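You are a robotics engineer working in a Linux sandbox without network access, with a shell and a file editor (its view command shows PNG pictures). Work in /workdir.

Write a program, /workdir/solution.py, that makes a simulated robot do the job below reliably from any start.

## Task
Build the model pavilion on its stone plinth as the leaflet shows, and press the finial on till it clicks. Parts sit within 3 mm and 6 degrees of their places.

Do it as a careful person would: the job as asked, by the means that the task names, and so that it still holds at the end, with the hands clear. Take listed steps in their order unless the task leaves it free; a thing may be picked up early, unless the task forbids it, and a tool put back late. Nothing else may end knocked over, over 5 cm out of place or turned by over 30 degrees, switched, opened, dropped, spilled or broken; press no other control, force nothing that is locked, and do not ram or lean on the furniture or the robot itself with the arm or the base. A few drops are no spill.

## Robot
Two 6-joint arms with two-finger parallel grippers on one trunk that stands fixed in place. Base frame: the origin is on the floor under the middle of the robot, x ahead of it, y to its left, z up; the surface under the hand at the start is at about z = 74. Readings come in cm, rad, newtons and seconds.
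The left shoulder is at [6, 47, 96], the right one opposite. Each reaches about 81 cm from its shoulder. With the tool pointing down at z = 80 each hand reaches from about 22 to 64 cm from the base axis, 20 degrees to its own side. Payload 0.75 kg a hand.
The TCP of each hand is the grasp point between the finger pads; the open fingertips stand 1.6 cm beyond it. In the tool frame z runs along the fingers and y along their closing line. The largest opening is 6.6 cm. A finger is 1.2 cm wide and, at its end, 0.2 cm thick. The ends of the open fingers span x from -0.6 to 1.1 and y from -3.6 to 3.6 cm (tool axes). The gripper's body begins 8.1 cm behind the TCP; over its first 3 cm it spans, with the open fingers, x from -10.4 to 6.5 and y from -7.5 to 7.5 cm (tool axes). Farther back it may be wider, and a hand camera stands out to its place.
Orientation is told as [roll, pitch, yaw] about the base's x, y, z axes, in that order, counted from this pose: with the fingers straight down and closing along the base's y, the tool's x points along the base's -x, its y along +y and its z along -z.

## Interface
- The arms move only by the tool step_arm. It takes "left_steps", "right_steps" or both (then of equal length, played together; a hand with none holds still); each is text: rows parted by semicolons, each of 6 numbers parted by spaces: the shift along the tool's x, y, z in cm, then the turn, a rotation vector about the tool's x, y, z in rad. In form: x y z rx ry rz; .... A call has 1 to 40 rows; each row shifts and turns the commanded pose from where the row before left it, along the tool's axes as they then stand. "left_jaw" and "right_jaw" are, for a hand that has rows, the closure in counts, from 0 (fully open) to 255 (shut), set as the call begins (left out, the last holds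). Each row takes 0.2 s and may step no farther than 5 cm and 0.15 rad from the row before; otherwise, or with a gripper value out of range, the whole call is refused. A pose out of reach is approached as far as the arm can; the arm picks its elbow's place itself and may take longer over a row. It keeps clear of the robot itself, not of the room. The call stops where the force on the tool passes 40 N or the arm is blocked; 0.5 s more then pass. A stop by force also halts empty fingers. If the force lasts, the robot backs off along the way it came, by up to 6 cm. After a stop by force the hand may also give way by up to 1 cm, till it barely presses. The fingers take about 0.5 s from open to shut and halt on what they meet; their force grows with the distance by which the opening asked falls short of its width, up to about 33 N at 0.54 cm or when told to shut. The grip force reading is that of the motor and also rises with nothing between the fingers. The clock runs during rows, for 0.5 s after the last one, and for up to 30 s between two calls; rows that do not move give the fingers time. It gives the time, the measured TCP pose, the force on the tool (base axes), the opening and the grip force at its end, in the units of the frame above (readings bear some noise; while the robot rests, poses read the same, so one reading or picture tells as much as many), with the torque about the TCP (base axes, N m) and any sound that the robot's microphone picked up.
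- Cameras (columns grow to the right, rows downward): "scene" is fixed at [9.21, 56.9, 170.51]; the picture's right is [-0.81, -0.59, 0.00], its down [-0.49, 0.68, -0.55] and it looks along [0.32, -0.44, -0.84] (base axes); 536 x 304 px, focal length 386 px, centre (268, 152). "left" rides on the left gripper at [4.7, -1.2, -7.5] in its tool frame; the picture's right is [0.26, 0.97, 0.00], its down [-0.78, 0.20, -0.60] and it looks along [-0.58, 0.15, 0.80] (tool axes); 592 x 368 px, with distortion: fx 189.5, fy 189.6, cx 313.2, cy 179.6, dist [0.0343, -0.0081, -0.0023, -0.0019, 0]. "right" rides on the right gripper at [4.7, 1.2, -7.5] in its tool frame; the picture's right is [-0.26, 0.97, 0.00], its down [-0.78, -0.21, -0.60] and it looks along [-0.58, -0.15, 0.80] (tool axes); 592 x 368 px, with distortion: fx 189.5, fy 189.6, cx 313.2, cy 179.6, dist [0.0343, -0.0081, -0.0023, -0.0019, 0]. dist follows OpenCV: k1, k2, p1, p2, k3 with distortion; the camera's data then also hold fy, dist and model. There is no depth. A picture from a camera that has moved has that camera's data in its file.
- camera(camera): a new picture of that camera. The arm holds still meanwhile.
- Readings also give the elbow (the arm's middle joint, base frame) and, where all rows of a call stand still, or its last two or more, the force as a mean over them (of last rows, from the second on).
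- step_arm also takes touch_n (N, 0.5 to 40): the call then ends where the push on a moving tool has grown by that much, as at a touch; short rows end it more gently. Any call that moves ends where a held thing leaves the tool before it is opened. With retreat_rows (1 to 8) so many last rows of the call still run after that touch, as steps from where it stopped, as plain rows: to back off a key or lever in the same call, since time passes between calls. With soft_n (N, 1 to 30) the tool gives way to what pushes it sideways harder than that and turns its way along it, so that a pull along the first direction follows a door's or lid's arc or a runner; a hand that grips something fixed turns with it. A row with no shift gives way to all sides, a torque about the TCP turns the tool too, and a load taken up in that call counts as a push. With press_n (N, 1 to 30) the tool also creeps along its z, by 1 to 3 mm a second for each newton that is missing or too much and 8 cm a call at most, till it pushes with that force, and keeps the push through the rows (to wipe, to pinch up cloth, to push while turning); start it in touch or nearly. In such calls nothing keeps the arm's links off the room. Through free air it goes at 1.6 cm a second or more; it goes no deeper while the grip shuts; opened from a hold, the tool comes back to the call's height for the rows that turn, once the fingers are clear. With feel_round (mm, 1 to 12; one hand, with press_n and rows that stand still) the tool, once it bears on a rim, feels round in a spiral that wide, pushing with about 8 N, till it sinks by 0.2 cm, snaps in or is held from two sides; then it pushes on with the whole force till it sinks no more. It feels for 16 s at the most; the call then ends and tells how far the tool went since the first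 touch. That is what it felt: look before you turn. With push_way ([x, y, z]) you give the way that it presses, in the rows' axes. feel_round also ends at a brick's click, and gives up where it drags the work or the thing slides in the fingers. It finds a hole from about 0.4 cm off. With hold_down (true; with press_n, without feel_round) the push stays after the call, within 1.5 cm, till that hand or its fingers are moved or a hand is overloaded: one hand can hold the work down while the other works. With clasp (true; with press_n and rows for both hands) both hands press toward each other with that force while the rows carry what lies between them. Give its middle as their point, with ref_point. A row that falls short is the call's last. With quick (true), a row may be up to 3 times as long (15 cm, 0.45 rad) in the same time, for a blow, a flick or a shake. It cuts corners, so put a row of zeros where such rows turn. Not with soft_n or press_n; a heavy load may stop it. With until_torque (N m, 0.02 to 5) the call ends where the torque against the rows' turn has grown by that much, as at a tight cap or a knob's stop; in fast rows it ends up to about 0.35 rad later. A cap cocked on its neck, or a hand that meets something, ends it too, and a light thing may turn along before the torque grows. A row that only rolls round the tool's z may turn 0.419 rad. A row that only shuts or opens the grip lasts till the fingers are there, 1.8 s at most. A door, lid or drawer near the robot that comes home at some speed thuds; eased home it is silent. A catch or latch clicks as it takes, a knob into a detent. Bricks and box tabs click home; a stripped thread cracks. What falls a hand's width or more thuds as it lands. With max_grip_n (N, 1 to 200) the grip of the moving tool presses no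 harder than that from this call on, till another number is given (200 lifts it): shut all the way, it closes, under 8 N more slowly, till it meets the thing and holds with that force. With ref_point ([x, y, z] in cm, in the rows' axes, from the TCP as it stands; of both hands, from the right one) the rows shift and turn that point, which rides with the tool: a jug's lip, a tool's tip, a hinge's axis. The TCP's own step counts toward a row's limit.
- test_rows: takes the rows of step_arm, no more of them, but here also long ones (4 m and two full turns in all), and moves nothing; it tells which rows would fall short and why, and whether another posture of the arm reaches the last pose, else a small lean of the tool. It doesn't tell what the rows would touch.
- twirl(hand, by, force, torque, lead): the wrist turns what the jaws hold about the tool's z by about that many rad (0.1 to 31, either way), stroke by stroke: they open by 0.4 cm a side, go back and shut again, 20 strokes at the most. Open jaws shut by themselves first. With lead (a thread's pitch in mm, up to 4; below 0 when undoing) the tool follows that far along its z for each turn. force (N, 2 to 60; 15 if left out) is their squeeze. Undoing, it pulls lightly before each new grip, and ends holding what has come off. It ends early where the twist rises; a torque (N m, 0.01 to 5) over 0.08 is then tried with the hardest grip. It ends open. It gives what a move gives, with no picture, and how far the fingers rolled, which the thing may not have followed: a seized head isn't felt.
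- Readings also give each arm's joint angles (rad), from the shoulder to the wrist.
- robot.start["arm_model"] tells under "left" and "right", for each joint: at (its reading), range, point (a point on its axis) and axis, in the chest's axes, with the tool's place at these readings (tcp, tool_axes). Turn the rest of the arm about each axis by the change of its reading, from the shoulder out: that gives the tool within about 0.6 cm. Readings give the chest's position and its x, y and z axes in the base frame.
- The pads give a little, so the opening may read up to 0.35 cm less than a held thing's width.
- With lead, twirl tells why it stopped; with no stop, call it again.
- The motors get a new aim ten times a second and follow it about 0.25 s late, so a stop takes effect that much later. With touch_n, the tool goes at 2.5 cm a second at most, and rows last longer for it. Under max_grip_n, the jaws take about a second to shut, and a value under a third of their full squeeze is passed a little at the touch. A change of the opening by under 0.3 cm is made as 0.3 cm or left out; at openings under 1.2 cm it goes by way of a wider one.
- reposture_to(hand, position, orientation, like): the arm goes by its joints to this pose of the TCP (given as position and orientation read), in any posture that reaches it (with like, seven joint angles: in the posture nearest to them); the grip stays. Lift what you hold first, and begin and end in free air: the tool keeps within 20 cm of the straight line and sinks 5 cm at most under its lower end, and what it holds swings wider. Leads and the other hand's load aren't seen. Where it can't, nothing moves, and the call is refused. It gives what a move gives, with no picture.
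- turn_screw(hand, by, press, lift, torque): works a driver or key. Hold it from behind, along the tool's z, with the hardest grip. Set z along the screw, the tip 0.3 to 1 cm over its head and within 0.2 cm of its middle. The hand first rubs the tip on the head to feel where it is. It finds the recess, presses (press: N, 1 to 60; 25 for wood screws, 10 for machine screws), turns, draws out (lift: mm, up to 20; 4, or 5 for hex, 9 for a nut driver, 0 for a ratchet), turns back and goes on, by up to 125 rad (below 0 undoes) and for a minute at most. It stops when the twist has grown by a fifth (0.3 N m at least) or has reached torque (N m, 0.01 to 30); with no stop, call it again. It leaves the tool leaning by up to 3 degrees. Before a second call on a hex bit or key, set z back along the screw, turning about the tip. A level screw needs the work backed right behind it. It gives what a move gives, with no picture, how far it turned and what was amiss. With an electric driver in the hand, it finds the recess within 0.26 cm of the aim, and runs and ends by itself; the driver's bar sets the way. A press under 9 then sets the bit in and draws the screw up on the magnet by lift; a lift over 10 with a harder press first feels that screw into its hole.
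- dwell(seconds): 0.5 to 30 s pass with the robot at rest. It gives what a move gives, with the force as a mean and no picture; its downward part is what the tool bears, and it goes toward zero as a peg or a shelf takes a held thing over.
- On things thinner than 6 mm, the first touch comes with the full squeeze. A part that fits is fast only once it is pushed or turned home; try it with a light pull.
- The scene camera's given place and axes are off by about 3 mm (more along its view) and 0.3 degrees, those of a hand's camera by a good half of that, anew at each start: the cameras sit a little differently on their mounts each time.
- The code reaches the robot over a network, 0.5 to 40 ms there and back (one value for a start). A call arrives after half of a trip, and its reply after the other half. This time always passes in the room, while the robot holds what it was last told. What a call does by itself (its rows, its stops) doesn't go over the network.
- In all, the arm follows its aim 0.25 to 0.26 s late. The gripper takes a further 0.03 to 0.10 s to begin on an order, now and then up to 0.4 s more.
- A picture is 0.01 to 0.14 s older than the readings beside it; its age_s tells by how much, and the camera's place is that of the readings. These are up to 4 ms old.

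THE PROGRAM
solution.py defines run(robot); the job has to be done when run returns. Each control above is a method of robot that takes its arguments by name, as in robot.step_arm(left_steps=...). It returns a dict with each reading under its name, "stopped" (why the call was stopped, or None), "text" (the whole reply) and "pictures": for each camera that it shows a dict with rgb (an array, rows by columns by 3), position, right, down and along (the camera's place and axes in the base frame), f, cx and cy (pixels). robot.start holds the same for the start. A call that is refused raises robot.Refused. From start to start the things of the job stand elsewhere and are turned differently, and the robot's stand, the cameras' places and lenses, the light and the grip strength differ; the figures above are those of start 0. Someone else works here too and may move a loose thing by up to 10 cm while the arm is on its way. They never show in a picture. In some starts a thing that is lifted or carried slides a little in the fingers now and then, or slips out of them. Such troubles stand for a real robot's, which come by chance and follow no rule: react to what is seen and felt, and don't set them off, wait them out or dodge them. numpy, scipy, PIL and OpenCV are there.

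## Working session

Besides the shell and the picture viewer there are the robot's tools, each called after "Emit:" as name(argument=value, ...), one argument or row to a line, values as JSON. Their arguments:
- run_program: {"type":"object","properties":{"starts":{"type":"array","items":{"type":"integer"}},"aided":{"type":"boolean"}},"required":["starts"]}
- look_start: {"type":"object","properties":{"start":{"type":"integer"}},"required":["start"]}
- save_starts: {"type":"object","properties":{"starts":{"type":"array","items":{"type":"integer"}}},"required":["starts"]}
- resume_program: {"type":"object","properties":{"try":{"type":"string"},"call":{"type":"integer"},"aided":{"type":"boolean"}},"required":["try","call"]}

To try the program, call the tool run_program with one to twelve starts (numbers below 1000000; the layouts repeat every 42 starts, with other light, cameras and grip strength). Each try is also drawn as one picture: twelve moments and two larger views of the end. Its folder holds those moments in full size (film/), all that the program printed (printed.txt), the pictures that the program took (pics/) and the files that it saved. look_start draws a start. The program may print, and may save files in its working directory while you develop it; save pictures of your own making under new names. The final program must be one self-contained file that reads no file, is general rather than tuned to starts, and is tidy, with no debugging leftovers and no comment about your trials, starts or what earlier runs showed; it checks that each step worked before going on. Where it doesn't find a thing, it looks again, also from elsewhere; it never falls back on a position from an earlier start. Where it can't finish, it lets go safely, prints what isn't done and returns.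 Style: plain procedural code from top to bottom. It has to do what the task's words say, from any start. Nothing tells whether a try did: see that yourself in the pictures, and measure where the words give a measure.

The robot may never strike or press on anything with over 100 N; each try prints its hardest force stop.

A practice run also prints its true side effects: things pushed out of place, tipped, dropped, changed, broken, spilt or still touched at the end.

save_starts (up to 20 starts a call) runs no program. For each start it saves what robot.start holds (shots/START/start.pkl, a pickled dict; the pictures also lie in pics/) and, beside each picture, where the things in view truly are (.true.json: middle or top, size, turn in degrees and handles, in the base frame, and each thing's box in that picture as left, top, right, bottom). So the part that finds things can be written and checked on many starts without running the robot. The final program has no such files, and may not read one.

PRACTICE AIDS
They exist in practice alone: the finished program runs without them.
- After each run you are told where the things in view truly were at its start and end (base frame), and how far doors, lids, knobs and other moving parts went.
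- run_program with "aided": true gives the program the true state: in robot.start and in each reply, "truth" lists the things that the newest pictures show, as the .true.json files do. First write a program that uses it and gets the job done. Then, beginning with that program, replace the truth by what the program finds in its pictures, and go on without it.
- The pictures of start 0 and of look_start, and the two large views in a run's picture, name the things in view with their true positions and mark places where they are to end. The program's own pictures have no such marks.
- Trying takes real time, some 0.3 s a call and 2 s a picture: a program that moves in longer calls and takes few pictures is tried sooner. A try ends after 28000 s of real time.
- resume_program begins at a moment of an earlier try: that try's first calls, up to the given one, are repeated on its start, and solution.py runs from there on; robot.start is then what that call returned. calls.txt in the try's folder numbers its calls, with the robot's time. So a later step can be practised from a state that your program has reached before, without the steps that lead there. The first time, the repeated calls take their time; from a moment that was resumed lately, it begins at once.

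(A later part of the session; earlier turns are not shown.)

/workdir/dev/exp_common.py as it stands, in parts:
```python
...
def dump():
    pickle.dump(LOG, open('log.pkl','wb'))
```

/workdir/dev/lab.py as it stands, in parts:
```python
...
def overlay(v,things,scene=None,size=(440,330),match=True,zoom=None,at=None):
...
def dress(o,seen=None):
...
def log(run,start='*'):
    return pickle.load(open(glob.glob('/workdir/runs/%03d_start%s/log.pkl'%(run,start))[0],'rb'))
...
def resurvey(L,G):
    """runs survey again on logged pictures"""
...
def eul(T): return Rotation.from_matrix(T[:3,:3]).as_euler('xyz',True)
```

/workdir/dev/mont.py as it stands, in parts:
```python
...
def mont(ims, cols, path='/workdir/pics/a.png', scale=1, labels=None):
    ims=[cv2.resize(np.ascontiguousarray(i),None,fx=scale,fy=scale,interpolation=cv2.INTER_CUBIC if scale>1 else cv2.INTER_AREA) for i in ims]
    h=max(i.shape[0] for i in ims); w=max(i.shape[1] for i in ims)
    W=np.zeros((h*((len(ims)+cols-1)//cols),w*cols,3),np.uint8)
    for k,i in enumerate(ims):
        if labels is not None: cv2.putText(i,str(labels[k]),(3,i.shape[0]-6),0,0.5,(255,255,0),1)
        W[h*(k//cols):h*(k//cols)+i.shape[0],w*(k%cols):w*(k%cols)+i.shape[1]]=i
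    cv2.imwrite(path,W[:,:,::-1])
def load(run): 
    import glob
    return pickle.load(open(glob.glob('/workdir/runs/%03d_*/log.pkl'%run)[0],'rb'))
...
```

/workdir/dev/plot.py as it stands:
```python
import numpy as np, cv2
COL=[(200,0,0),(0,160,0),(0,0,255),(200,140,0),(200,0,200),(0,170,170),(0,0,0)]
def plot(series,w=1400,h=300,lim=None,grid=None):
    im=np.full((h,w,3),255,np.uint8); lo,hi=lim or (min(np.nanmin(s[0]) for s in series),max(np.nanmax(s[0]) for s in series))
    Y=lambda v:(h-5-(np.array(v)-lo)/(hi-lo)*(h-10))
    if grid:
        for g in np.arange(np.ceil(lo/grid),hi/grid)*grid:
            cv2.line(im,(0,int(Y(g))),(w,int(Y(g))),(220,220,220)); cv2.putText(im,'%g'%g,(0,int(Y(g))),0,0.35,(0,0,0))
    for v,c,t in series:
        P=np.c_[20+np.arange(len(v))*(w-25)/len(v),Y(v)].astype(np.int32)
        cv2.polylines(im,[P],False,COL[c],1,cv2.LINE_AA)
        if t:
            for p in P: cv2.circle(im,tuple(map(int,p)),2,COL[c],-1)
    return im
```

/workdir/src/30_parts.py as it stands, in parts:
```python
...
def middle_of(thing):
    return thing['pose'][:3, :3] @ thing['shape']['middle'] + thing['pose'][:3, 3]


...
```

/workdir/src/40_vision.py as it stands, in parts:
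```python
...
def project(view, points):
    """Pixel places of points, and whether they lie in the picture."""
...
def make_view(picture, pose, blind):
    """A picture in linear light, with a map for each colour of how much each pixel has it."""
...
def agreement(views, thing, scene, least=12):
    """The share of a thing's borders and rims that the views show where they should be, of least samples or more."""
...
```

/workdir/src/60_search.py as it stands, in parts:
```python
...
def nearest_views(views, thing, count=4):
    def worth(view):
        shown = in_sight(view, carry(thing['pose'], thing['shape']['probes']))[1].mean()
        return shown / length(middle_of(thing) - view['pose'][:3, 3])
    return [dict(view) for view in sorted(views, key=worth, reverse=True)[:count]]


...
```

```bash
cd /workdir && cat src/40_vision.py src/50_motion.py
```

```text
# ---------------------------------------------------------------- pictures

def project(view, points):
    """Pixel places of points, and whether they lie in the picture."""
    local = (points - view['pose'][:3, 3]) @ view['pose'][:3, :3]
    depth = np.maximum(local[..., 2], 0.2)
    x, y = local[..., 0] / depth, local[..., 1] / depth
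    k1, k2, p1, p2 = view['distortion'][:4]
    spread = np.minimum(x * x + y * y, 4.0)
    gain = 1 + k1 * spread + k2 * spread ** 2
    near_x, near_y = np.clip(x, -2, 2), np.clip(y, -2, 2)
    bent = np.stack([x * gain + 2 * p1 * near_x * near_y + p2 * (spread + 2 * near_x ** 2),
                     y * gain + 2 * p2 * near_x * near_y + p1 * (spread + 2 * near_y ** 2)], -1)
    pixels = bent * view['focal'] + view['centre']
    return pixels, (local[..., 2] > 1) & ((pixels > 2) & (pixels < view['size'] - 3)).all(-1)


def sample(image, pixels):
    """The image at a two-dimensional array of pixel places."""
    return cv2.remap(image, pixels.astype(np.float32), None, cv2.INTER_LINEAR, borderMode=cv2.BORDER_REPLICATE)


def lens(picture):
    return {'focal': np.array([picture['f'], picture.get('fy', picture['f'])]),
            'centre': np.array([picture['cx'], picture['cy']]) - 0.5,
            'distortion': np.array(picture.get('dist', np.zeros(5))),
            'size': np.array(picture['rgb'].shape[1::-1])}


def finger_mask(arm, width):
    """Where a hand's own fingers block its camera."""
    view = dict(arm['lens'], pose=camera_mount(arm['hand'], arm['errors']))
    mask = np.zeros(view['size'][::-1], np.uint8)
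    for side in (1, -1):
        for corners in FINGER:
            pixels = project(view, (corners + Y * width / 2) * [1, side, 1])[0]
            cv2.fillConvexPoly(mask, cv2.convexHull(pixels.round().astype(np.int32)), 1)
    return cv2.dilate(mask, np.ones((7, 7), np.uint8)).astype(np.float32)


def make_view(picture, pose, blind):
    """A picture in linear light, with a map for each colour of how much each pixel has it."""
    light = (picture['rgb'].astype(np.float32) / 255) ** 2.2
    red, green, blue = np.moveaxis(np.log(cv2.GaussianBlur(light, (0, 0), 0.6) + 0.002), -1, 0)
    warm, golden = red - green, green - blue
    wood = (warm > 0.45) & (warm < 1.1) & (np.abs(golden - warm) < 0.3)
    bright = green - (np.median(green[wood]) if wood.sum() > 2000 else np.log(0.1))
    maps = [ramp(warm - 0.5 * golden, 0.65, 1.15),
            ramp(-warm, 0.1, 0.6) * ramp(golden, -0.15, 0.1),
            ramp(golden - 0.5 * warm, 0.7, 1.15) * ramp(warm, -0.15, 0.05),
            ramp(-warm, -0.5, -0.3) * ramp(warm, -0.45, -0.25) * ramp(-golden, -1.0, -0.75) * ramp(bright, -0.3, 0.5),
            ramp(warm, 0.2, 0.35) * ramp(-warm, -1.2, -0.9) * ramp(warm - golden, -0.8, -0.5) * ramp(bright, 0.1, 0.7)]
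    return dict(lens(picture), pose=pose, light=light, maps=maps, blind=blind)


def in_sight(view, points):
    """Pixel places of points, and whether they lie in the picture and clear of the hand's own fingers."""
    pixels, shown = project(view, points)
    column, row = np.moveaxis(np.clip(pixels, 0, view['size'] - 1).astype(int), -1, 0)
    return pixels, shown & (view['blind'][row, column] == 0)


def first_hits(eye, points, things):
    """For rays from eye to points: how far along they first meet a thing (1 at the point), and its colour."""
    reach, colour = np.full(len(points), np.inf), np.full(len(points), -1)
    ways = unit(points - eye)
    for thing in things:
        middle = middle_of(thing) - eye
        near = np.flatnonzero(middle @ middle - np.maximum(ways @ middle, 0) ** 2 < thing['shape']['radius'] ** 2)
        if len(near) == 0:
            continue
        start = (eye - thing['pose'][:3, 3]) @ thing['pose'][:3, :3]
        rays = (points[near] - eye) @ thing['pose'][:3, :3]
        for body in thing['shape']['solids']:
            slope = rays @ body['faces'][:, :3].T + 1e-12
            crossing = -(body['faces'][:, :3] @ start + body['faces'][:, 3]) / slope
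            enter = np.where(slope < 0, crossing, 0).max(1)
            hit = (enter < np.where(slope > 0, crossing, np.inf).min(1)) & (enter < reach[near])
            reach[near[hit]] = enter[hit]
            colour[near[hit]] = COLOURS.index(body['colour'])
    return reach, colour


def outline(view, thing, scene):
    """The samples of a thing's edges that this view should show, with their outward normals in the picture."""
    edges, pose, eye = thing['shape']['edges'], thing['pose'], view['pose'][:3, 3]
    points = carry(pose, edges[:, :3])
    along, face_a, face_b = (edges[:, k:k + 3] @ pose[:3, :3].T for k in (3, 6, 9))
    sort, colour = edges[:, 12].astype(int), edges[:, 13].astype(int)
    toward, distance = unit(eye - points), length(eye - points)
    front_a, front_b = (toward * face_a).sum(1), (toward * face_b).sum(1)
    border = (sort != RIM) & (front_a * front_b < 0)
    pixels, shown = in_sight(view, points)
    shown &= border | ((sort == RIM) & (front_a > 0.25)) | ((sort == CREASE) & (np.minimum(front_a, front_b) > 0.2))
    keep = np.flatnonzero(shown)
    scale = distance[keep] / view['focal'][0]
    outward = np.where((sort == RIM)[:, None], face_b, face_a + face_b)[keep]
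    across = unit(np.cross(along[keep], toward[keep]))
    across *= np.where((across * outward).sum(1) < 0, -1, 1)[:, None]
    step = across * scale[:, None]
    reach, met = first_hits(eye, np.r_[points[keep] - 1.0 * step, points[keep] + 2.5 * step], scene + view['blockers'])
    gap = ((reach - 1).reshape(2, -1) * distance[keep])
    own, beyond = met.reshape(2, -1)
    slack = 0.5 + 8 * scale
    free = (gap.min(0) > -slack) & (own == colour[keep])
    run = unit(project(view, points[keep] + 0.01 * along[keep])[0] - pixels[keep])
    normals = np.c_[run[:, 1], -run[:, 0]]
    normals *= np.sign(((project(view, points[keep] + step)[0] - pixels[keep]) * normals).sum(1))[:, None]
    found = {'points': points[keep], 'pixels': pixels[keep], 'normals': normals, 'colour': colour[keep],
             'rim': sort[keep] == RIM, 'border': border[keep] & (beyond != colour[keep]),
             'rough': edges[keep, 14] / scale, 'index': keep}
    return {name: values[free] for name, values in found.items()}


def match_edges(view, edges, span):
    """Looks up to span pixels to both sides of each edge sample; gives the offsets and which are sound."""
    count = len(edges['pixels'])
    if count == 0:
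        return np.zeros(0), np.zeros(0, bool)
    steps = np.arange(-span - 4, span + 4.01, 0.5)
    places = edges['pixels'][:, None] + edges['normals'][:, None] * steps[:, None]
    sideways = (edges['normals'][:, ::-1] * [0.8, -0.8])[:, None]
    light = sum(sample(view['light'], places + k * sideways) for k in (-1, 0, 1)) / 3
    member = np.stack([sample(colour_map, places) for colour_map in view['maps']])[edges['colour'], np.arange(count)]
    shade = np.log(light.sum(2) + 0.01)
    member, shade = cv2.blur(member, (3, 1)), cv2.blur(shade, (3, 1))
    inner, outer = np.roll(member, 3, 1), np.roll(member, -3, 1)
    darker = np.roll(shade, 3, 1) - np.roll(shade, -3, 1)
    crease = 2 * np.minimum(np.abs(darker), 0.45) * np.minimum(inner, outer) * (span <= 3)
    score = np.where(edges['border'][:, None], inner - outer,
                     np.where(edges['rim'][:, None], np.tanh(1.5 * darker) * (0.5 + inner / 2), crease))
    score = score * (np.abs(steps) <= span + 0.5) * (sample(view['blind'], places) < 0.5)
    best = (score - 0.2 * np.abs(steps) / span).argmax(1)
    rows = np.arange(count)
    contrast = light[rows, np.maximum(best - 4, 0)] - light[rows, np.minimum(best + 4, len(steps) - 1)]
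    slope = ((np.roll(light, 1, 1) - np.roll(light, -1, 1)) * contrast[:, None]).sum(2)
    slope = cv2.GaussianBlur(slope, (5, 1), 1.0)
    peak = np.where(np.abs(np.arange(len(steps)) - best[:, None]) <= 3, slope, -np.inf).argmax(1)
    peak = np.clip(peak, 1, len(steps) - 2)
    before, top, after = slope[rows, peak - 1], slope[rows, peak], slope[rows, peak + 1]
    offsets = steps[peak] + 0.25 * np.clip((before - after) / np.minimum(before - 2 * top + after, -1e-12), -2, 2)
    return offsets, (score[rows, best] > 0.3) & (top >= np.maximum(before, after))


def fit(views, groups, scene, spans, view_slack):
    """Moves rigid groups of things, and the views, till the things' edges lie on those in the pictures.

    A group is (things, slack): slack is a 6 x 6 matrix whose columns are the steps by which the group
    may be off, about the origin of its first thing. view_slack tells the same of a camera as six figures.
    Gives the information matrix of all steps, in units of their slack.
    """
    slacks = [slack for _, slack in groups] + [np.diag(view_slack)] * len(views)
    total = np.zeros(6 * len(slacks))
    for span in spans:
        blocks, misses, spreads = [np.zeros((0, len(total)))], [[]], [[]]
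        for v, view in enumerate(views, len(groups)):
            for g, (things, slack) in enumerate(groups):
                for thing in things:
                    edges = outline(view, thing, scene)
                    offsets, sound = match_edges(view, edges, span)
                    points, pixels, normals = (edges[name][sound] for name in ('points', 'pixels', 'normals'))
                    pull = np.stack([((project(view, points + 0.001 * axis)[0] - pixels) * normals).sum(1) / 0.001
                                     for axis in np.eye(3)], 1)
                    block = np.zeros((len(points), len(total)))
                    block[:, 6 * g:6 * g + 6] = np.c_[pull, np.cross(points - things[0]['pose'][:3, 3], pull)] @ slack
                    block[:, 6 * v:6 * v + 6] = -np.c_[pull, np.cross(points - view['pose'][:3, 3], pull)] @ slacks[v]
                    blocks.append(block)
                    misses.append(offsets[sound])
                    spreads.append(np.hypot(0.15 + 0.15 * span, edges['rough'][sound]))
        spread = np.concatenate(spreads)
        jacobian, miss = np.vstack(blocks) / spread[:, None], np.concatenate(misses) / spread
        step = np.zeros(len(total))
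        for softness in (4, 2, 1.4, 1, 1):
            weight = 1 / (1 + ((miss - jacobian @ step) / softness / 1.5) ** 2) ** 2
            information = (jacobian.T * weight) @ jacobian
            step = np.linalg.solve(information + np.eye(len(total)), (jacobian.T * weight) @ miss - total)
        total += step
        moves = [slack @ part for slack, part in zip(slacks, step.reshape(-1, 6))]
        for (things, _), move in zip(groups, moves):
            motion = nudged(things[0]['pose'], move) @ inverse(things[0]['pose'])
            for thing in things:
                thing['pose'] = motion @ thing['pose']
        for view, move in zip(views, moves[len(groups):]):
            view['pose'] = nudged(view['pose'], move)
    return information


def agreement(views, thing, scene, least=12):
    """The share of a thing's borders and rims that the views show where they should be, of least samples or more."""
    good = count = 0
    for view in views:
        edges = outline(view, thing, scene)
        offsets, sound = match_edges(view, edges, 3)
        telling = edges['border'] | edges['rim']
        good += (telling & sound & (np.abs(offsets) < 1 + edges['rough'])).sum()
        count += telling.sum()
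    return good / max(count, least)


# ---------------------------------------------------------------- moving

LOWEST = np.array([-1.9, -1.5, 0.5, -2.85, 0.3, -2.9])
HIGHEST = np.array([1.9, 1.19, 2.9, 2.85, 2.1, 2.9])
EASY_MARGIN = np.array([0.3, 0.3, 0.7, 1.0, 0.4, 0.5])
DRAWN_IN = np.array([0.0, -0.35, 1.75, 0.0, 1.45, 0.0])


def strain(joints):
    """How near postures are to the joints' limits; infinite beyond them."""
    margin = np.minimum(joints - LOWEST, HIGHEST - joints)
    return np.where(margin.min(-1) < 0, np.inf, (ramp(-margin, -EASY_MARGIN, 0) ** 2).sum(-1))


def other_arm(world, arm):
    return world['arms'][OTHER[arm['hand']]]


def surroundings(world, arm):
    """All that an arm and what it holds may meet."""
    return [ROOM] + without(world['things'], arm['held']) + arm_things(other_arm(world, arm))


def hand_room(tools, opening, things, far=5.0):
    balls = hand_balls(opening)
    return np.minimum((gaps(carry(tools, balls[:, :3]), things, far + balls[:, 3]) - balls[:, 3]).min(-1), far)


def arm_room(arm, joints, things, far=5.0):
    """The least gap between things and an arm with its load, for a stack of postures."""
    tools = tool_pose(arm, joints)
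    forearm = carry(elbow_pose(arm, joints), np.outer([10, 18, 25], Z))
    room = np.minimum(hand_room(tools, arm['width'], things, far), gaps(forearm, things, far + 4).min(-1) - 4)
    if arm['held']:
        room = np.minimum(room, gaps(carry(tools @ arm['grip'], arm['held']['shape']['probes']), things, far).min(-1))
    return room


def take_readings(world, reply):
    for hand, arm in world['arms'].items():
        pose = shift(reply[hand + '_position'] - SHOULDER[hand])
        pose[:3, :3] = Rotation.from_euler('xyz', reply[hand + '_orientation']).as_matrix() * [-1, 1, -1]
        arm.update(joints=backward(pose), width=reply[hand + '_width'], force=np.array(reply[hand + '_ft_force']),
                   angles=reply[hand + '_joint angles'])
        if arm['held']:
            arm['held']['pose'] = tool_pose(arm) @ arm['grip']


def play(world, arm, poses, still=1, opening=None, **options):
    """Sends an arm's command through poses, told relative to its shoulder; tells whether all rows ran."""
    hand, poses = arm['hand'], list(poses) or [arm['command']]
    poses += poses[-1:] * still
    if opening is not None:
        options[hand + '_jaw'] = int(np.clip(255 * (1 - opening / WIDE_OPEN), 0, 255))
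    for first in range(0, len(poses), 40):
        rows = []
        for pose in poses[first:first + 40]:
            step = difference(inverse(arm['command']) @ pose, np.eye(4))
            row = np.r_[step[:3].round(2), step[3:].round(3)]
            arm['command'] = arm['command'] @ nudged(np.eye(4), row)
            rows.append(' '.join(f'{value:.3f}' for value in row))
        reply = world['robot'].step_arm(**{hand + '_steps': '; '.join(rows)}, **options)
        take_readings(world, reply)
        world['heard'] += [sound for sound in ('click', 'thud') if sound in reply['text']]
        if reply['stopped'] or 'approached as far as' in reply['text']:
            arm['command'], arm['adrift'] = forward(arm['joints']), True
            return False
    return True


def anchor(world, arm):
    """After a call that ended early, makes the commanded pose known again."""
    pose = shift(SHOULDER[arm['hand']]) @ forward(arm['joints'])
    orientation = Rotation.from_matrix(pose[:3, :3] * [-1, 1, -1]).as_euler('xyz')
    try:
        reply = world['robot'].reposture_to(hand=arm['hand'], position=pose[:3, 3].tolist(),
                                            orientation=orientation.tolist(), like=arm['angles'])
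    except world['robot'].Refused:
        return
    arm['command'], arm['adrift'] = forward(arm['joints']), False
    take_readings(world, reply)


def path_through(postures, ease=True):
    """Postures along straight lines between these, spaced so that each makes one row."""
    fine = np.vstack([np.linspace(a, b, 30) for a, b in zip(postures, postures[1:])])
    tools = forward(fine)
    turns = Rotation.from_matrix(tools[:, :3, :3])
    effort = np.max([length(np.diff(tools[:, :3, 3], axis=0)) / 4, (turns[1:] * turns[:-1].inv()).magnitude() / 0.135,
                     np.abs(np.diff(fine, axis=0)).max(1) / 0.16], 0)
    done = np.r_[0, np.cumsum(effort + 1e-9)]
    count = int(done[-1]) + 1 + 3 * ease
    paces = np.minimum(np.minimum(np.arange(count), np.arange(count)[::-1]) + 1, 3 if ease else 1)
    marks = done[-1] * np.cumsum(paces) / paces.sum()
    return np.stack([np.interp(marks, done, joint) for joint in fine.T], 1)


def drawn_in(joints, share):
    return joints + share * (DRAWN_IN - joints) * [0, 1, 1, 0, 0, 0]


def route(arm, goal, things):
    """The best way to a posture, drawing the arm in as far as needed, and by how much it lacks room."""
    ends = np.array([arm['joints'], goal])
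    end_room, end_places = arm_room(arm, ends, things, 3), tool_pose(arm, ends)[:, :3, 3]
    best = None, np.inf
    for first, last in sorted(itertools.product((0, 0.15, 0.35, 0.65, 1), repeat=2), key=sum):
        postures = [ends[0], drawn_in(ends[0], first), drawn_in(goal, last), goal]
        path = path_through(postures)
        away = length(tool_pose(arm, path)[:, None, :3, 3] - end_places)
        wanted = np.minimum(3, (end_room - 0.3 + 0.15 * away).min(1))
        lack = (wanted - arm_room(arm, path, things, 3)).max()
        if lack < best[1]:
            best = postures, lack
        if lack <= 0:
            break
    return best


def travel(world, arm, goal, opening=None):
    """Moves an arm by its joints to a posture; the other arm makes way if it has to."""
    other = other_arm(world, arm)
    if arm['adrift']:
        anchor(world, arm)
    postures, lack = route(arm, goal, surroundings(world, arm))
    crowded = arm_room(arm, path_through(postures), arm_things(other)).min() < 2
    if (lack > 0 or crowded) and not other['held'] and not other['fixed']:
        arm['fixed'] = True
        park(world, other)
        arm['fixed'] = False
        postures, lack = route(arm, goal, surroundings(world, arm))
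    if lack > 2:
        return False
    arm['drift'] = np.eye(4)
    return play(world, arm, forward(path_through([backward(arm['command'])] + postures[1:])), 2, opening)


def park(world, arm):
    if np.abs(arm['joints'] - DRAWN_IN).max() > 0.1:
        travel(world, arm, DRAWN_IN)


def look(world, arm):
    """A new view from a hand's camera."""
    hand = arm['hand']
    picture = world['robot'].camera(camera=hand)['pictures'][hand]
    view = make_view(picture, tool_pose(arm) @ camera_mount(hand, arm['errors']), finger_mask(arm, arm['width']))
    return dict(view, hand=hand, joints=arm['joints'], blockers=arm_things(other_arm(world, arm)))


def vantages(world, arm, target, near, far, things):
    """Postures, clear of things, from which a hand's camera sees target at a distance between near and far."""
    draw = world['random'].uniform([-2, 0, -2.2, -0.5, -0.6, near], [2, 1.6, 2.2, 0.5, -0.35, far], (1200, 6))
    heading, tilt, twist, across, down, distance = draw.T
    toward = target - SHOULDER[arm['hand']]
    tools = spin(Z, np.arctan2(toward[1], toward[0]) + heading) @ spin(Y, np.pi - tilt) @ spin(Z, twist)
    rays = unit(np.c_[across, down, np.ones(len(draw))]) * distance[:, None]
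    tools[:, :3, 3] = target - carry(tools @ CAMERA_MOUNT[arm['hand']], rays[:, None])[:, 0]
    joints = joints_for(arm, tools)
    joints = joints[strain(joints) < 1.2]
    return joints[arm_room(arm, joints, things, 3) > 2.5]
```

```bash
cd /workdir && cat src/60_search.py src/90_run.py dev/tail.py dev/build.sh dev/x1.py dev/lab.py
```

```text
# ---------------------------------------------------------------- finding things

CELL = 0.5
WORKTOP = np.array([[14, -72, TABLE_Z + 0.25], [92, 68, TABLE_Z + 8]])
ERROR_SPREAD = np.repeat([0.03, 0.03, 0.17, 0.003, 0.5, 0.01], 3)
VIEW_SLACK = np.repeat([0.08, 0.003], 3)
ON_TABLE = np.diag([1, 1, 0, 0, 0, 0.15])
YAWS = spin(Z, np.radians(np.arange(0, 360, 7.5)))


def colour_volume(views, bounds):
    """For a grid of points: how much of each colour the views show there, on the whole."""
    axes = [np.arange(low, high, CELL) for low, high in bounds.T]
    points = np.stack(np.meshgrid(*axes, indexing='ij'), -1)
    sheet = points.reshape(len(points), -1, 3)
    total, weights = 0, 0.1
    for view in views:
        pixels, shown = in_sight(view, sheet)
        weight = (shown * 1500 / ((sheet - view['pose'][:3, 3]) ** 2 + 100).sum(-1)).astype(np.float32)
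        total = total + np.stack([sample(colour_map, pixels) for colour_map in view['maps']]) * weight
        weights = weights + weight
    return {'values': (total / weights).reshape((-1,) + points.shape[:3]), 'low': bounds[0]}


def colour_marks(kind, rest):
    """A kind's main colour, and the points that should and should not have it when it lies in this pose."""
    solids = [body for body in SHAPES[kind]['solids'] if body['colour'] != 'tan']
    corners = carry(rest, SHAPES[kind]['points'])
    cloud = np.random.default_rng(0).uniform(corners.min(0), np.minimum(corners.max(0), TABLE_Z + 7), (2000, 3))
    depth = np.min([body_gaps(body, carry(inverse(rest), cloud)) for body in solids], 0)
    within = cloud[depth < -0.1][:80]
    if kind == 'leaflet':
        beside = np.array([[x, 2 if abs(x) > 22 else -3, 0.3] for x in np.arange(-27, 28, 1.5)])
        return COLOURS.index('stone'), within, carry(rest, beside)
    footprint = ConvexHull((corners[:, None, :2] + circle(1.1, 8)).reshape(-1, 2))
    border = footprint.points[np.r_[footprint.vertices, footprint.vertices[0]]]
    way = np.r_[0, np.cumsum(length(np.diff(border, axis=0)))]
    beside = np.stack([np.interp(np.linspace(0, way[-1], 36), way, axis) for axis in border.T], 1)
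    return COLOURS.index(solids[-1]['colour']), within, at_height(beside, within[:, 2].mean())


def proposals(volume, kind, turns, known, count):
    """The poses on the table, clear of known things, in which a kind best matches the colours."""
    trials = []
    for rest in rests(kind, turns):
        colour, within, beside = colour_marks(kind, rest)
        values = volume['values'][colour]
        strides = np.array(values.strides) // values.itemsize
        side = int(SHAPES[kind]['radius']) + 1
        seeds = np.argwhere(cv2.blur(values[:, :, :8].max(2), (side, side)) > 0.08)
        seeds = seeds[(seeds % (3 if kind == 'leaflet' else 1) == 0).all(1)]
        weights = np.repeat([1 / len(within), -0.8 / len(beside)], [len(within), len(beside)]).astype(np.float32)
        for yaw in YAWS:
            offsets = ((carry(yaw, np.r_[within, beside]) - volume['low'] * Z) / CELL).round().astype(int) @ strides
            trials.append((values.take((seeds @ strides[:2])[:, None] + offsets, mode='clip') @ weights, yaw @ rest))
    scores = np.array([trial[0] for trial in trials])
    turn, score = scores.argmax(0), scores.max(0)
    found = []
    while len(found) < count and score.max(initial=0) > 0.1:
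        best = score.argmax()
        pose = shift(np.r_[volume['low'][:2] + seeds[best] * CELL, 0]) @ trials[turn[best]][1]
        room = gaps(carry(pose, np.vstack([SHAPES[kind]['middle'], SHAPES[kind]['probes']])), known)
        if room[0] > 0.6 and (room < 0).mean() < 0.1:
            found.append(pose)
        score[length(seeds - seeds[best]) * CELL < 2] = 0
    return found


def nearest_views(views, thing, count=4):
    def worth(view):
        shown = in_sight(view, carry(thing['pose'], thing['shape']['probes']))[1].mean()
        return shown / length(middle_of(thing) - view['pose'][:3, 3])
    return [dict(view) for view in sorted(views, key=worth, reverse=True)[:count]]


def look_alikes(kind):
    """Turns after which a kind looks nearly the same."""
    return {'plinth': spin(Z, QUARTER * np.arange(4)), 'beam': [UPRIGHT, shift(1.4 * Z) @ OVERTURNED],
            'finial': shift(1.1 * Z) @ spin(Y, np.arange(6) * np.pi / 3) @ shift(-1.1 * Z)}.get(kind, [UPRIGHT])


def best_match(views, kind, poses, known, slack=ON_TABLE):
    """Fits a kind from each of these poses; gives the thing that agrees best with the views, and how well."""
    best = None, 0.0
    for pose in poses:
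        for turn in look_alikes(kind):
            thing = make_thing(kind, pose @ turn)
            near = nearest_views(views, thing)
            fit(near, [([thing], slack)], known + [thing], (7, 5, 3, 2), VIEW_SLACK)
            share = agreement(near, thing, known + [thing])
            if share > best[1]:
                best = thing, share
        if best[1] > 0.6:
            break
    return best


def calibrate(world, views, things, slack, view_slack):
    """Fits the errors of both arms, so that their readings tell where the views were truly taken."""
    information = fit(views, [([thing], slack) for thing in things], world['things'], (4, 3, 2), view_slack)
    count = 6 * len(things)
    scale = np.tile(view_slack, len(views))
    prior = np.r_[np.ones(count), np.full(len(scale), 1e-3)]
    doubt = inverse(information + np.diag(prior))
    view_doubt = 4 * doubt[count:, count:] * np.outer(scale, scale) + np.diag(np.tile(VIEW_SLACK / 4, len(views)) ** 2)
    weight = np.linalg.cholesky(inverse(view_doubt)).T

    def view_steps(scaled):
        errors = dict(zip(HANDS, scaled.reshape(2, -1) * ERROR_SPREAD))
        return np.concatenate([difference(camera_pose(view['hand'], errors[view['hand']], view['joints']), view['pose'])
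                               for view in views])

    start = np.concatenate([world['arms'][hand]['errors'] / ERROR_SPREAD for hand in HANDS])
    best = least_squares(lambda scaled: np.r_[scaled, weight @ view_steps(scaled)], start, method='lm', ftol=1e-4).x
    for hand, scaled in zip(HANDS, best.reshape(2, -1)):
        world['arms'][hand]['errors'] = scaled * ERROR_SPREAD
    steps = view_steps(best)
    for view, step in zip(views, steps.reshape(-1, 6)):
        view['pose'] = nudged(view['pose'], step)
    following = doubt[:count, count:] @ np.linalg.solve(doubt[count:, count:], steps / scale)
    for thing, step in zip(things, following.reshape(-1, 6)):
        thing['pose'] = nudged(thing['pose'], slack @ step)


def plinth_in(view, guess):
    """The plinth as one view shows it, whatever is amiss with the view's pose, and how well it agrees."""
    best = None, 0.0
    if in_sight(view, carry(guess, SHAPES['plinth']['probes']))[1].mean() < 0.5:
        return best
    for pose in proposals(colour_volume([view], around(guess[:3, 3], 22, 2.6)), 'plinth', [UPRIGHT], [], 3) + [guess]:
        plinth = make_thing('plinth', max(pose @ look_alikes('plinth'), key=lambda each: each[:3, 0] @ guess[:3, 0]))
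        fit([view], [([plinth], np.diag([2, 2, 2, 0.06, 0.06, 0.15]))], [plinth], (16, 12, 9, 6, 4, 3, 2), np.zeros(6))
        share = agreement([view], plinth, [plinth], least=200)
        if share > best[1]:
            best = plinth, share
        if share > 0.8:
            break
    return best


def around(place, reach, height):
    """The bounds of the space over the table near a place."""
    return np.c_[np.clip([place[:2] - reach, place[:2] + reach], *WORKTOP[:, :2]), WORKTOP[0, 2] + [0, height]]


def overview(world, offset):
    """Views from high up over the whole table."""
    views = []
    for hand, arm in world['arms'].items():
        for heading, reach, tilt, twist in ((-0.1, 38, 0, -1.4), (0.4, 43, 0, -0.9), (0.8, 48, 0.05, -0.8),
                                            (0.55, 50, 0.1, 0.4), (0.75, 36, -0.1, 0.8)):
            joints = backward(spin(Z, -SIDE[hand] * (heading + offset)) @ shift([reach, 0, 9])
                              @ spin(Y, np.pi - tilt) @ spin(Z, -SIDE[hand] * twist))
            if travel(world, arm, joints, WIDE_OPEN):
                views.append(look(world, arm))
    return views


def views_around(world, arm, target, count, near, far):
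    """Views of a place from postures that differ as much as may be."""
    postures = vantages(world, arm, target, near, far, [ROOM] + world['things'])
    chosen = [arm['joints']]
    for _ in range(min(count, len(postures))):
        apart = length((postures[:, None] - chosen) * [4, 2, 1.5, 1, 1, 0.6]).min(1)
        chosen.append(postures[apart.argmax()])
    return [look(world, arm) for joints in sorted(chosen[1:], key=lambda joints: joints[5])
            if travel(world, arm, joints, WIDE_OPEN)]


def calibrate_on_plinth(world, views):
    """Finds the plinth and calibrates both arms on views of it, which are added to views."""
    volume = colour_volume(views, WORKTOP)
    world['things'] = [make_thing('unseen', np.eye(4))]
    world['things'] += [make_thing('leaflet', pose) for pose in proposals(volume, 'leaflet', [UPRIGHT], [], 1)]
    for pose in proposals(volume, 'plinth', [UPRIGHT], [], 4):
        plinth, share = max((plinth_in(view, guess) for view in nearest_views(views, make_thing('plinth', pose), 2)
                             for guess in pose @ look_alikes('plinth')), key=lambda sighting: sighting[1])
        if share > 0.7:
            break
    else:
        return None
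    (cosine, _, _, x), (sine, _, _, y) = plinth['pose'][:2]
    plinth['pose'] = shift([x, y, TABLE_Z]) @ spin(Z, np.arctan2(sine, cosine))
    for hand in HANDS[::-1]:
        park(world, world['arms'][OTHER[hand]])
        views += views_around(world, world['arms'][hand], middle_of(plinth), 5, 22, 34)
    sound = []
    for view in views:
        seen, share = plinth_in(view, plinth['pose'])
        if share > 0.72:
            view['pose'] = plinth['pose'] @ inverse(seen['pose']) @ view['pose']
            sound.append(view)
    if min(sum(view['hand'] == hand for view in sound) for hand in HANDS) < 4:
        return None
    world['things'] = [plinth]
    for _ in range(2):
        calibrate(world, sound, [plinth], 2 * ON_TABLE, 10 * VIEW_SLACK)
    for view in views:
        view['pose'] = camera_pose(view['hand'], world['arms'][view['hand']]['errors'], view['joints'])
    return plinth if min(agreement([view], plinth, [plinth]) for view in sound) > 0.5 else None


def survey(world, offset):
    """Calibrates the arms and finds the things on the table; tells whether the calibration is sound."""
    views = overview(world, offset)
    plinth = world['plinth'] = calibrate_on_plinth(world, views)
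    if plinth is None:
        return False
    volume = colour_volume(views, WORKTOP)
    things = world['things']
    for kind in ('leaflet', 'rackful', 'large roof', 'small roof', 'lantern', 'table', 'finial') + ('beam',) * 4:
        poses = proposals(volume, kind, [ON_SIDE, UPRIGHT] if kind == 'finial' else [UPRIGHT], things, 4)
        thing, share = best_match(views, kind, poses, things)
        if share < 0.3 and kind != 'leaflet':
            continue
        if kind == 'rackful':
            things += [make_thing(name, thing['pose'] @ place) for name, place in [('rack', UPRIGHT)] + IN_RACK]
        elif thing:
            things.append(thing)
    calibrate(world, views, [thing for thing in things if thing['kind'] not in ('leaflet', 'rack')],
              0.3 * ON_TABLE, 3 * VIEW_SLACK)
    return True


# ---------------------------------------------------------------- the job

def make_world(robot):
    arms = {hand: {'hand': hand, 'errors': np.zeros(18), 'drift': np.eye(4), 'held': None, 'grip': None,
                   'adrift': False, 'fixed': False, 'lens': lens(robot.start['pictures'][hand])} for hand in HANDS}
    world = {'robot': robot, 'arms': arms, 'things': [], 'heard': [], 'random': np.random.default_rng(0)}
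    take_readings(world, robot.start)
    for arm in arms.values():
        arm['command'] = forward(arm['joints'])
    return world




# ================= development harness
import pickle as _pk, time as _time, traceback as _tb, copy as _copy, zlib as _zl, base64 as _b64
_LOG=[]; _W=[None]; _N=[0]
def _strip(o,memo=None):
    memo={} if memo is None else memo
    if id(o) in memo: return memo[id(o)]
    if isinstance(o,dict):
        d=memo[id(o)]={}
        for k,v in o.items():
            if k not in ('shape','robot','light','maps','blind'): d[k]=_strip(v,memo)
        return d
    if isinstance(o,(list,tuple)): return type(o)(_strip(v,memo) for v in o)
    return _copy.deepcopy(o)
def _dress(o,seen=None):
    seen=set() if seen is None else seen
    if id(o) in seen: return o
    if isinstance(o,dict):
        seen.add(id(o))
        for v in list(o.values()): _dress(v,seen)
        if 'kind' in o and 'pose' in o: o['shape']=SHAPES[o['kind']]
    elif isinstance(o,(list,tuple)):
        for v in o: _dress(v,seen)
    return o
def note(*a):
    _LOG.append({'op':'note','n':_N[0],'text':' '.join(np.array2string(np.asarray(x),precision=3,suppress_small=True,max_line_width=200) if isinstance(x,(np.ndarray,float,np.floating)) else str(x) for x in a)})
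class _Spy:
    def __init__(s,r): s.r=r; s.start=r.start; s.Refused=r.Refused
    def __getattr__(s,name):
        def f(**kw):
            _N[0]+=1; e={'op':name,'kw':kw,'n':_N[0],'cpu':_time.process_time()}; _LOG.append(e)
            r=getattr(s.r,name)(**kw); e['reply']=q=dict(r)
            if r.get('pictures'): q['pictures']={k:dict(p,rgb=cv2.imencode('.png',p['rgb'])[1]) for k,p in r['pictures'].items()}
            w=_W[0]
            if w:
                if name=='camera': e['world']=_strip(w)
                e['cmd']={h:a['command'].copy() for h,a in w['arms'].items()}
            return r
        return f
_mk=make_world
def make_world(robot):
    _W[0]=_mk(robot); return _W[0]
def _brief(x):
    if isinstance(x,dict): return x.get('kind') and '%s@%s'%(x['kind'],x['pose'][:3,3].round(1) if 'pose' in x else '') or x.get('hand') or ('' if 'arms' in x else '{}')
    if isinstance(x,tuple): return '('+' '.join(_brief(v) for v in x)+')'
    if isinstance(x,(float,np.floating)): return '%.2f'%x
    if isinstance(x,np.ndarray): return str(x.round(2)) if x.size<7 else '.'
    if isinstance(x,list): return '[%d]'%len(x)
    return str(x)
def _trace(name,snap=False):
    f=globals().get(name)
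    if f is None: return
    def g(*a,**k):
        if snap and _W[0]: _LOG.append({'op':'snap','name':name,'n':_N[0],'state':_strip((_W[0],a[1:]))})
        n=_N[0]; t=_time.process_time(); r=f(*a,**k); note('%s[%d]'%(name,n),*[_brief(x) for x in a],'->',_brief(r),'%.1fs'%(_time.process_time()-t)); return r
    globals()[name]=g
def _resume(robot,blob):
    w,a=_dress(_pk.loads(_zl.decompress(_b64.b64decode(blob)))); w['robot']=robot; _W[0]=w; return w,a
_run=globals().get('run')
def run(robot):
    t=_time.time()
    try: (globals().get('trial') or _run)(_Spy(robot))
    except Exception: _tb.print_exc(); note(_tb.format_exc())
    if _W[0]: _LOG.append({'op':'snap','name':'end','n':_N[0],'state':_strip((_W[0],()))})
    print('calls',_N[0],'pictures',sum(e['op']=='camera' for e in _LOG),'cpu %.0f real %.0f'%(_time.process_time(),_time.time()-t))
    _pk.dump(_LOG,open('log.pkl','wb'))
#!/bin/bash
# build.sh [extra files]: development build; build.sh final: clean build
cd /workdir
if [ "$1" = final ]; then cat src/[0-9]*.py | sed -e :a -e '/^\n*$/{$d;N;ba' -e '}' > solution.py; else cat src/[0-9]*.py dev/tail.py "$@" > solution.py; fi
python3 -c "exec(open('solution.py').read())" && wc -l solution.py
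for _n in 'best_match calibrate survey'.split(): _trace(_n)
def trial(robot):
    world=make_world(robot)
    print(survey(world,0),len(world['things']))
import sys,glob,pickle,time,os
sys.path.insert(0,'/workdir/dev')
from mont import *
for f in sorted(glob.glob('/workdir/src/[0-9]*.py')): exec(compile(open(f).read(),f,'exec'))
np.set_printoptions(linewidth=200,suppress=True,precision=3)
def read_joints(r,h):
    T=shift(np.array(r[h+'_position'])-SHOULDER[h]); T[:3,:3]=Rotation.from_euler('xyz',r[h+'_orientation']).as_matrix()@np.diag([-1.,1,-1])
    return backward(T)
X14=pickle.load(open('/workdir/dev/X14.pkl','rb'))
def oldview(r):
    h=r['cam']; p=pic(r); arm={'hand':h,'errors':X14[h],'joints':read_joints(r['read'],h),'lens':lens(p),'drift':np.eye(4)}
    v=make_view(p,tool_pose(arm)@camera_mount(h,X14[h]),finger_mask(arm,r['read'][h+'_width'])); v['rgb']=p['rgb']; v['arm']=arm; v['blockers']=[]
    return v
def overlay(v,things,scene=None,size=(440,330),match=True,zoom=None,at=None):
    scene=scene or things
    rgb=(255*np.clip(v['light'],0,1)**(1/2.2)).astype(np.uint8)
    P,ok=project(v,carry(things[0]['pose'],things[0]['shape']['points']) if at is None else at)
    P=np.clip(P,0,v['size']); lo,hi=P.min(0)-8,P.max(0)+8; c=(lo+hi)/2; k=zoom or min(7,(np.array(size)/(hi-lo)).min())
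    o=np.array(size)/2-k*c
    im=cv2.warpAffine(rgb,np.c_[k*np.eye(2),o],size,flags=cv2.INTER_CUBIC)
    for t in things:
        e=outline(v,t,scene); off,s=match_edges(v,e,3)
        for p,b,r,d,g in zip(e['pixels'],e['border'],e['rim'],off,s):
            col=((0,255,255) if b or r else (60,60,255)) if g and abs(d)<1 else ((255,0,255) if b or r else (160,160,160))
            cv2.circle(im,tuple((16*(k*p+o)).astype(int)),16,col,-1,cv2.LINE_AA,4)
    return im
def ray(v,uv):
    K=np.array([[v['focal'][0],0,v['centre'][0]],[0,v['focal'][1],v['centre'][1]],[0,0,1]])
    n=cv2.undistortPoints(np.array(uv,float).reshape(-1,1,2),K,v['distortion']).ravel()
    return unit(v['pose'][:3,:3]@np.r_[n,1])
def tri(obs):
    A=0;b=0
    for v,uv in obs:
        d=ray(v,uv); M=np.eye(3)-np.outer(d,d); A=A+M; b=b+M@v['pose'][:3,3]
    return np.linalg.solve(A,b)
def measure(views,build,par,poses,extra=(),slack=(.3,.3,.02,.002,.002,.05),its=6,sd=0.3,vs=(.04,.04,.04,.002,.002,.002)):
    """joint fit of shape parameters, poses and views"""
    names=list(par); x=np.array([par[n] for n in names],float); x0=x.copy()
    things=[{'shape':build(**par),'pose':p} for p in poses]; scene=things+list(extra)
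    fit(views,[([t],np.diag(slack)) for t in things],scene,(10,6,4),vs)
    n=len(x); N=n+6*len(things)+6*len(views); tot=np.zeros(N)
    from scipy.spatial import cKDTree
    for it in range(its):
        span=[6,4,3,3,2,2,2,2,2,2][it]; sh=build(**dict(zip(names,x)))
        for t in things: t['shape']=sh
        D=[]
        key=lambda E:np.c_[E[:,:3],E[:,6:9]+E[:,9:12]]
        for k in range(n):
            E2=build(**dict(zip(names,x+1e-3*np.eye(n)[k])))['edges']; d,i=cKDTree(key(E2)).query(key(sh['edges']))
            D.append(np.where((d<0.02)[:,None],(E2[i,:3]-sh['edges'][:,:3])/1e-3,0))
        D=np.array(D); Js=[];ms=[]
        for vi,v in enumerate(views):
            for ti,t in enumerate(things):
                e=outline(v,t,scene); off,s=match_edges(v,e,span); P=e['points'][s]
                pull=np.stack([((project(v,P+0.001*a)[0]-e['pixels'][s])*e['normals'][s]).sum(1)/0.001 for a in np.eye(3)],1)
                J=np.zeros((len(P),N)); J[:,:n]=np.einsum('kij,ij->ik',D[:,e['index'][s]]@t['pose'][:3,:3].T,pull)*sd
                J[:,n+6*ti:n+6*ti+6]=np.c_[pull,np.cross(P-t['pose'][:3,3],pull)]*slack
                o=n+6*len(things)+6*vi; J[:,o:o+6]=-np.c_[pull,np.cross(P-v['pose'][:3,3],pull)]*vs
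                Js.append(J);ms.append(off[s])
        sp=.15+.15*span; J=np.vstack(Js)/sp; m=np.concatenate(ms)/sp; st=np.zeros(N)
        for soft in (6,3,2,2):
            w=1/(1+((m-J@st)/soft)**2); H=(J.T*w)@J+np.eye(N); st=np.linalg.solve(H,(J.T*w)@m-tot)
        tot+=st; x=x+st[:n]*sd
        for ti,t in enumerate(things): t['pose']=nudged(t['pose'],st[n+6*ti:n+6*ti+6]*slack)
        for vi,v in enumerate(views): o=n+6*len(things)+6*vi; v['pose']=nudged(v['pose'],st[o:o+6]*vs)
    er=np.sqrt(np.diag(np.linalg.inv(H)))[:n]*sd
    print(', '.join('%s=%.3f(%.3f)'%a for a in zip(names,x,er)),'med px %.2f'%(np.median(abs(m-J@st))*sp),'agree',[round(float(agreement(views,t,scene)),2) for t in things],things[0]['pose'][:3,3])
    return things
def place_at(x,y,z,yaw): return shift([x,y,z])@spin(Z,np.radians(yaw))

def dress(o,seen=None):
    seen=set() if seen is None else seen
    if id(o) in seen: return o
    if isinstance(o,dict):
        seen.add(id(o))
        for v in list(o.values()): dress(v,seen)
        if 'kind' in o and 'pose' in o: o['shape']=SHAPES[o['kind']]
    elif isinstance(o,(list,tuple)):
        for v in o: dress(v,seen)
    return o
def log(run,start='*'):
    return pickle.load(open(glob.glob('/workdir/runs/%03d_start%s/log.pkl'%(run,start))[0],'rb'))
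def rgb_of(e): return cv2.imdecode(e['reply']['pictures'][e['kw']['camera']]['rgb'],1)
def view_of(e,world=None):
    w=dress(e['world']); h=e['kw']['camera']; p=dict(e['reply']['pictures'][h],rgb=rgb_of(e))
    if world:
        for k in HANDS: w['arms'][k]['errors']=world['arms'][k]['errors']
    class R:
        def camera(s,camera): return {'pictures':{h:p}}
    v=look(dict(w,robot=R()),w['arms'][h]); v['rgb']=p['rgb']; v['n']=e['n']; return v
def shots(L): return [e for e in L if e['op']=='camera']
def notes(L,a=0,b=1e9):
    for e in L:
        if e['op']=='note' and a<=e['n']<=b: print(e['n'],e['text'])
def note(*a): print(*a)
def resurvey(L,G):
    """runs survey again on logged pictures"""
    S=shots(L); w=dress(pickle.loads(pickle.dumps(S[0]['world']))); w['things']=[]
    S=[e for e in S if len(e['world']['things'])<3][:20]
    V=[view_of(e,w) for e in S]; first=[v for v,e in zip(V,S) if not e['world']['things']]
    keep={k:G[k] for k in ('overview','views_around','park')}
    G['overview']=lambda *a:list(first); G['park']=lambda *a:None
    G['views_around']=lambda w,arm,*a:[v for v in V[len(first):] if v['hand']==arm['hand']]
    ok=survey(w,0); G.update(keep)
    return ok,w,V
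G=globals()
def eul(T): return Rotation.from_matrix(T[:3,:3]).as_euler('xyz',True)
```

```bash
cd /workdir && ls runs runs/014* shots | head -80; cat dev/t2.py; cat dev/mont.py; cat > dev/t.py <<'E'
exec(open('/workdir/dev/lab.py').read())
ims=[]
for run,st in [(13,14),(14,3),(14,11),(14,31),(14,38),(14,35),(14,22)]:
    L=log(run,st); t=time.time(); ok,w,V=resurvey(L,G)
    pickle.dump([(t_['kind'],t_['pose']) for t_ in w['things']],open('dev/lay%d.pkl'%st,'wb'))
    f=[t_ for t_ in w['things'] if t_['kind']=='finial']
    print(st,ok,len(w['things']),[ (x['pose'][:3,3],eul(x['pose'])) for x in f],round(time.time()-t))
    for x in f:
        nv=nearest_views(V,x); print('  agree',agreement(nv,x,w['things']))
        ims+= [overlay(v,[x],w['things'],size=(220,170)) for v in nv[:2]]
mont(ims,5,'pics/a.png')
E
python3 dev/t.py
```

```text
runs:
001_start0
004_start14
005_start14
006_start14
007_start14
008_start14
009_start0
009_start1
009_start2
010_start14
011_start14
012_start14
013_start14
014_start11
014_start22
014_start3
014_start31
014_start35
014_start38

runs/014_start11:
calls.txt
film
film.png
log.pkl
pics
printed.txt
solution.py

runs/014_start22:
calls.txt
film
film.png
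log.pkl
pics
printed.txt
solution.py

runs/014_start3:
calls.txt
film
film.png
log.pkl
pics
printed.txt
solution.py

runs/014_start31:
calls.txt
film
film.png
log.pkl
pics
printed.txt
solution.py

runs/014_start35:
calls.txt
film
film.png
log.pkl
pics
printed.txt
solution.py

runs/014_start38:
calls.txt
film
film.png
log.pkl
pics
printed.txt
solution.py

shots:
0
1
10
11
from lab import *
from plot import *
rows=[]
for k,s in enumerate((3,11,31,38,35,22)):
    L=log(14,s)
    for e in L:
        if e['op']=='step_arm':
            h='left' if 'left_steps' in e['kw'] else 'right'; C=e['cmd'][h]; q=read_joints(e['reply'],h)
            R=[np.array(r.split(),float) for r in e['kw'][h+'_steps'].split(';')]
            P=C
            for r in R[::-1][:4]: P=P@inverse(nudged(np.eye(4),r))
            d=backward(C)-backward(P); T=forward(q)
            rows.append(np.r_[k,backward(C)-q,d,length((T[:3,3]-15*T[:3,2])[:2]),np.sin(q[1]+q[2])])
A=np.array(rows); ims=[]
for j in range(6):
    im=np.full((300,450,3),255,np.uint8)
    for g in range(-40,41,10): cv2.line(im,(0,150-int(g*3.5)),(450,150-int(g*3.5)),(220,220,220) if g else (0,0,0)); cv2.putText(im,str(g),(0,150-int(g*3.5)),0,.35,(0,0,0))
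    for r in A:
        x=(r[13]-20)*10 if j==1 else r[14]*440 if j==2 else 30+r[0]*70+r[13]
        cv2.circle(im,(int(x),int(150-3500*r[1+j])),2,(200,0,0) if r[7+j]>.01 else (0,0,255) if r[7+j]<-.01 else (170,170,170),-1)
    ims.append(im)
mont(ims,3,'/workdir/pics/b.png')
F=pickle.load(open('/workdir/runs/011_start14/fric.pkl','rb'))
for f in F[:16]: print((f[2]-F[0][2])*1000,(f[3]-F[0][2])*1000,(forward(f[3])-forward(F[0][3]))[:3,3])
import numpy as np, cv2, pickle
def mont(ims, cols, path='/workdir/pics/a.png', scale=1, labels=None):
    ims=[cv2.resize(np.ascontiguousarray(i),None,fx=scale,fy=scale,interpolation=cv2.INTER_CUBIC if scale>1 else cv2.INTER_AREA) for i in ims]
    h=max(i.shape[0] for i in ims); w=max(i.shape[1] for i in ims)
    W=np.zeros((h*((len(ims)+cols-1)//cols),w*cols,3),np.uint8)
    for k,i in enumerate(ims):
        if labels is not None: cv2.putText(i,str(labels[k]),(3,i.shape[0]-6),0,0.5,(255,255,0),1)
        W[h*(k//cols):h*(k//cols)+i.shape[0],w*(k%cols):w*(k%cols)+i.shape[1]]=i
    cv2.imwrite(path,W[:,:,::-1])
def load(run): 
    import glob
    return pickle.load(open(glob.glob('/workdir/runs/%03d_*/log.pkl'%run)[0],'rb'))
def pic(r): return r['pictures'][r['cam']]
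14 True 19 [(array([ 39.036, -54.112,  75.145]), array([90.   ,  0.   , 41.211]))] 25
  agree 0.3895582329317269
3 True 19 [(array([ 57.98 , -30.405,  75.145]), array([90.   ,  0.   , 30.038]))] 26
  agree 0.33540372670807456
11 True 19 [(array([ 51.926, -61.512,  75.145]), array([90.   ,  0.   , 90.076]))] 27
  agree 0.324
31 True 19 [(array([ 48.131, -40.448,  75.145]), array([90.   ,  0.   , 26.191]))] 25
  agree 0.2936170212765957
38 True 19 [(array([ 45.829, -37.699,  75.145]), array([90.   ,  0.   , 99.107]))] 25
  agree 0.3581081081081081
35 True 19 [(array([ 34.364, -45.177,  75.145]), array([ 90.  ,   0.  , -89.19]))] 25
  agree 0.6568627450980392
22 True 19 [(array([ 40.92 , -38.33 ,  75.145]), array([ 90.   ,  -0.   , -74.691]))] 25
  agree 0.59
```

View /workdir/pics/a.png

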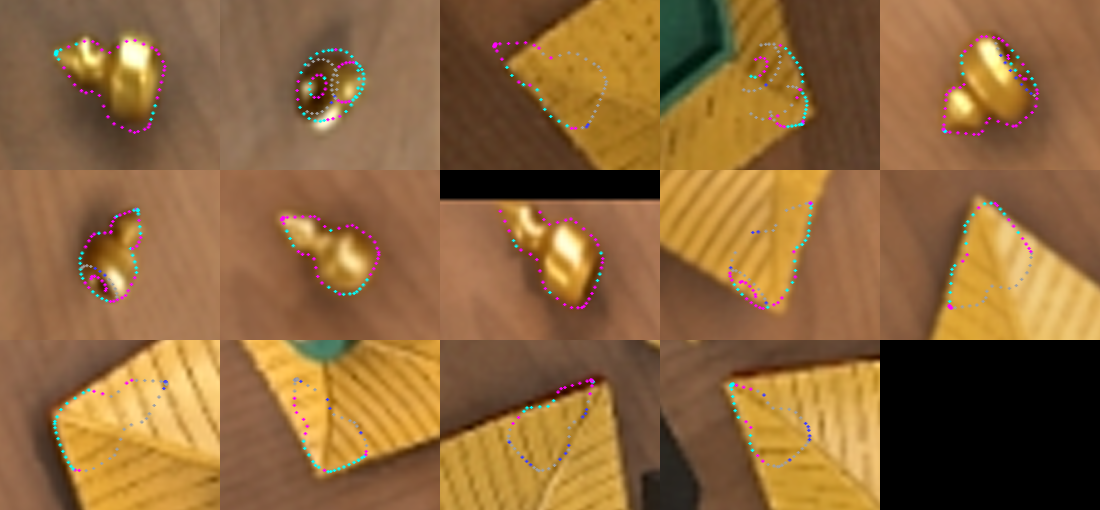

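```bash
cd /workdir && cat > dev/t.py <<'E'
exec(open('/workdir/dev/lab.py').read())
ims=[]
for run,st in [(13,14),(14,3),(14,11),(14,31),(14,38),(14,35),(14,22)]:
    L=log(run,st); t=time.time(); ok,w,V=resurvey(L,G)
    for v in V:
        for k in ('light','maps'): v.pop(k)
        v['blind']=v['blind'].astype(np.uint8)
        for b in v['blockers']: b.pop('shape',None)
    w.pop('robot',None)
    for t_ in w['things']: t_.pop('shape')
    pickle.dump((w,V),open('dev/sv%d.pkl'%st,'wb'))
E
python3 dev/t.py
cat >> dev/lab.py <<'E'
def surveyed(st):
    w,V=dress(pickle.load(open('/workdir/dev/sv%d.pkl'%st,'rb')))
    for v in V:
        n=make_view({'rgb':v['rgb'],'f':1,'cx':0,'cy':0},v['pose'],v['blind'].astype(np.float32))
        v.update(light=n['light'],maps=n['maps'],blind=n['blind'])
    return w,V
SV=[14,3,11,31,38,35,22]
E
cat > dev/t.py <<'E'
exec(open('/workdir/dev/lab.py').read())
ims=[]
for st in (14,11,31):
    w,V=surveyed(st)
    x=[t_ for t_ in w['things'] if t_['kind']=='finial'][0]
    for v in nearest_views(V,x)[:2]:
        c=project(v,middle_of(x)[None])[0][0].astype(int)
        crop=lambda im: cv2.resize(cv2.getRectSubPix(im,(50,40),(float(c[0]),float(c[1]))),(200,160),interpolation=cv2.INTER_NEAREST)
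        red,green,blue=np.moveaxis(np.log(cv2.GaussianBlur(v['light'],(0,0),0.6)+0.002),-1,0)
        g=lambda m:cv2.applyColorMap((255*np.clip(m,0,1)).astype(np.uint8),cv2.COLORMAP_JET)[:,:,::-1].copy()
        warm,golden=red-green,green-blue
        ims+=[crop(v['rgb']),crop(g(v['maps'][2])),crop(g((golden-warm+.5)/2)),crop(g((golden-.5*warm)/2)),crop(g(warm))]
mont(ims,5,'pics/a.png')
E
python3 dev/t.py
```

```text
(no output)
```

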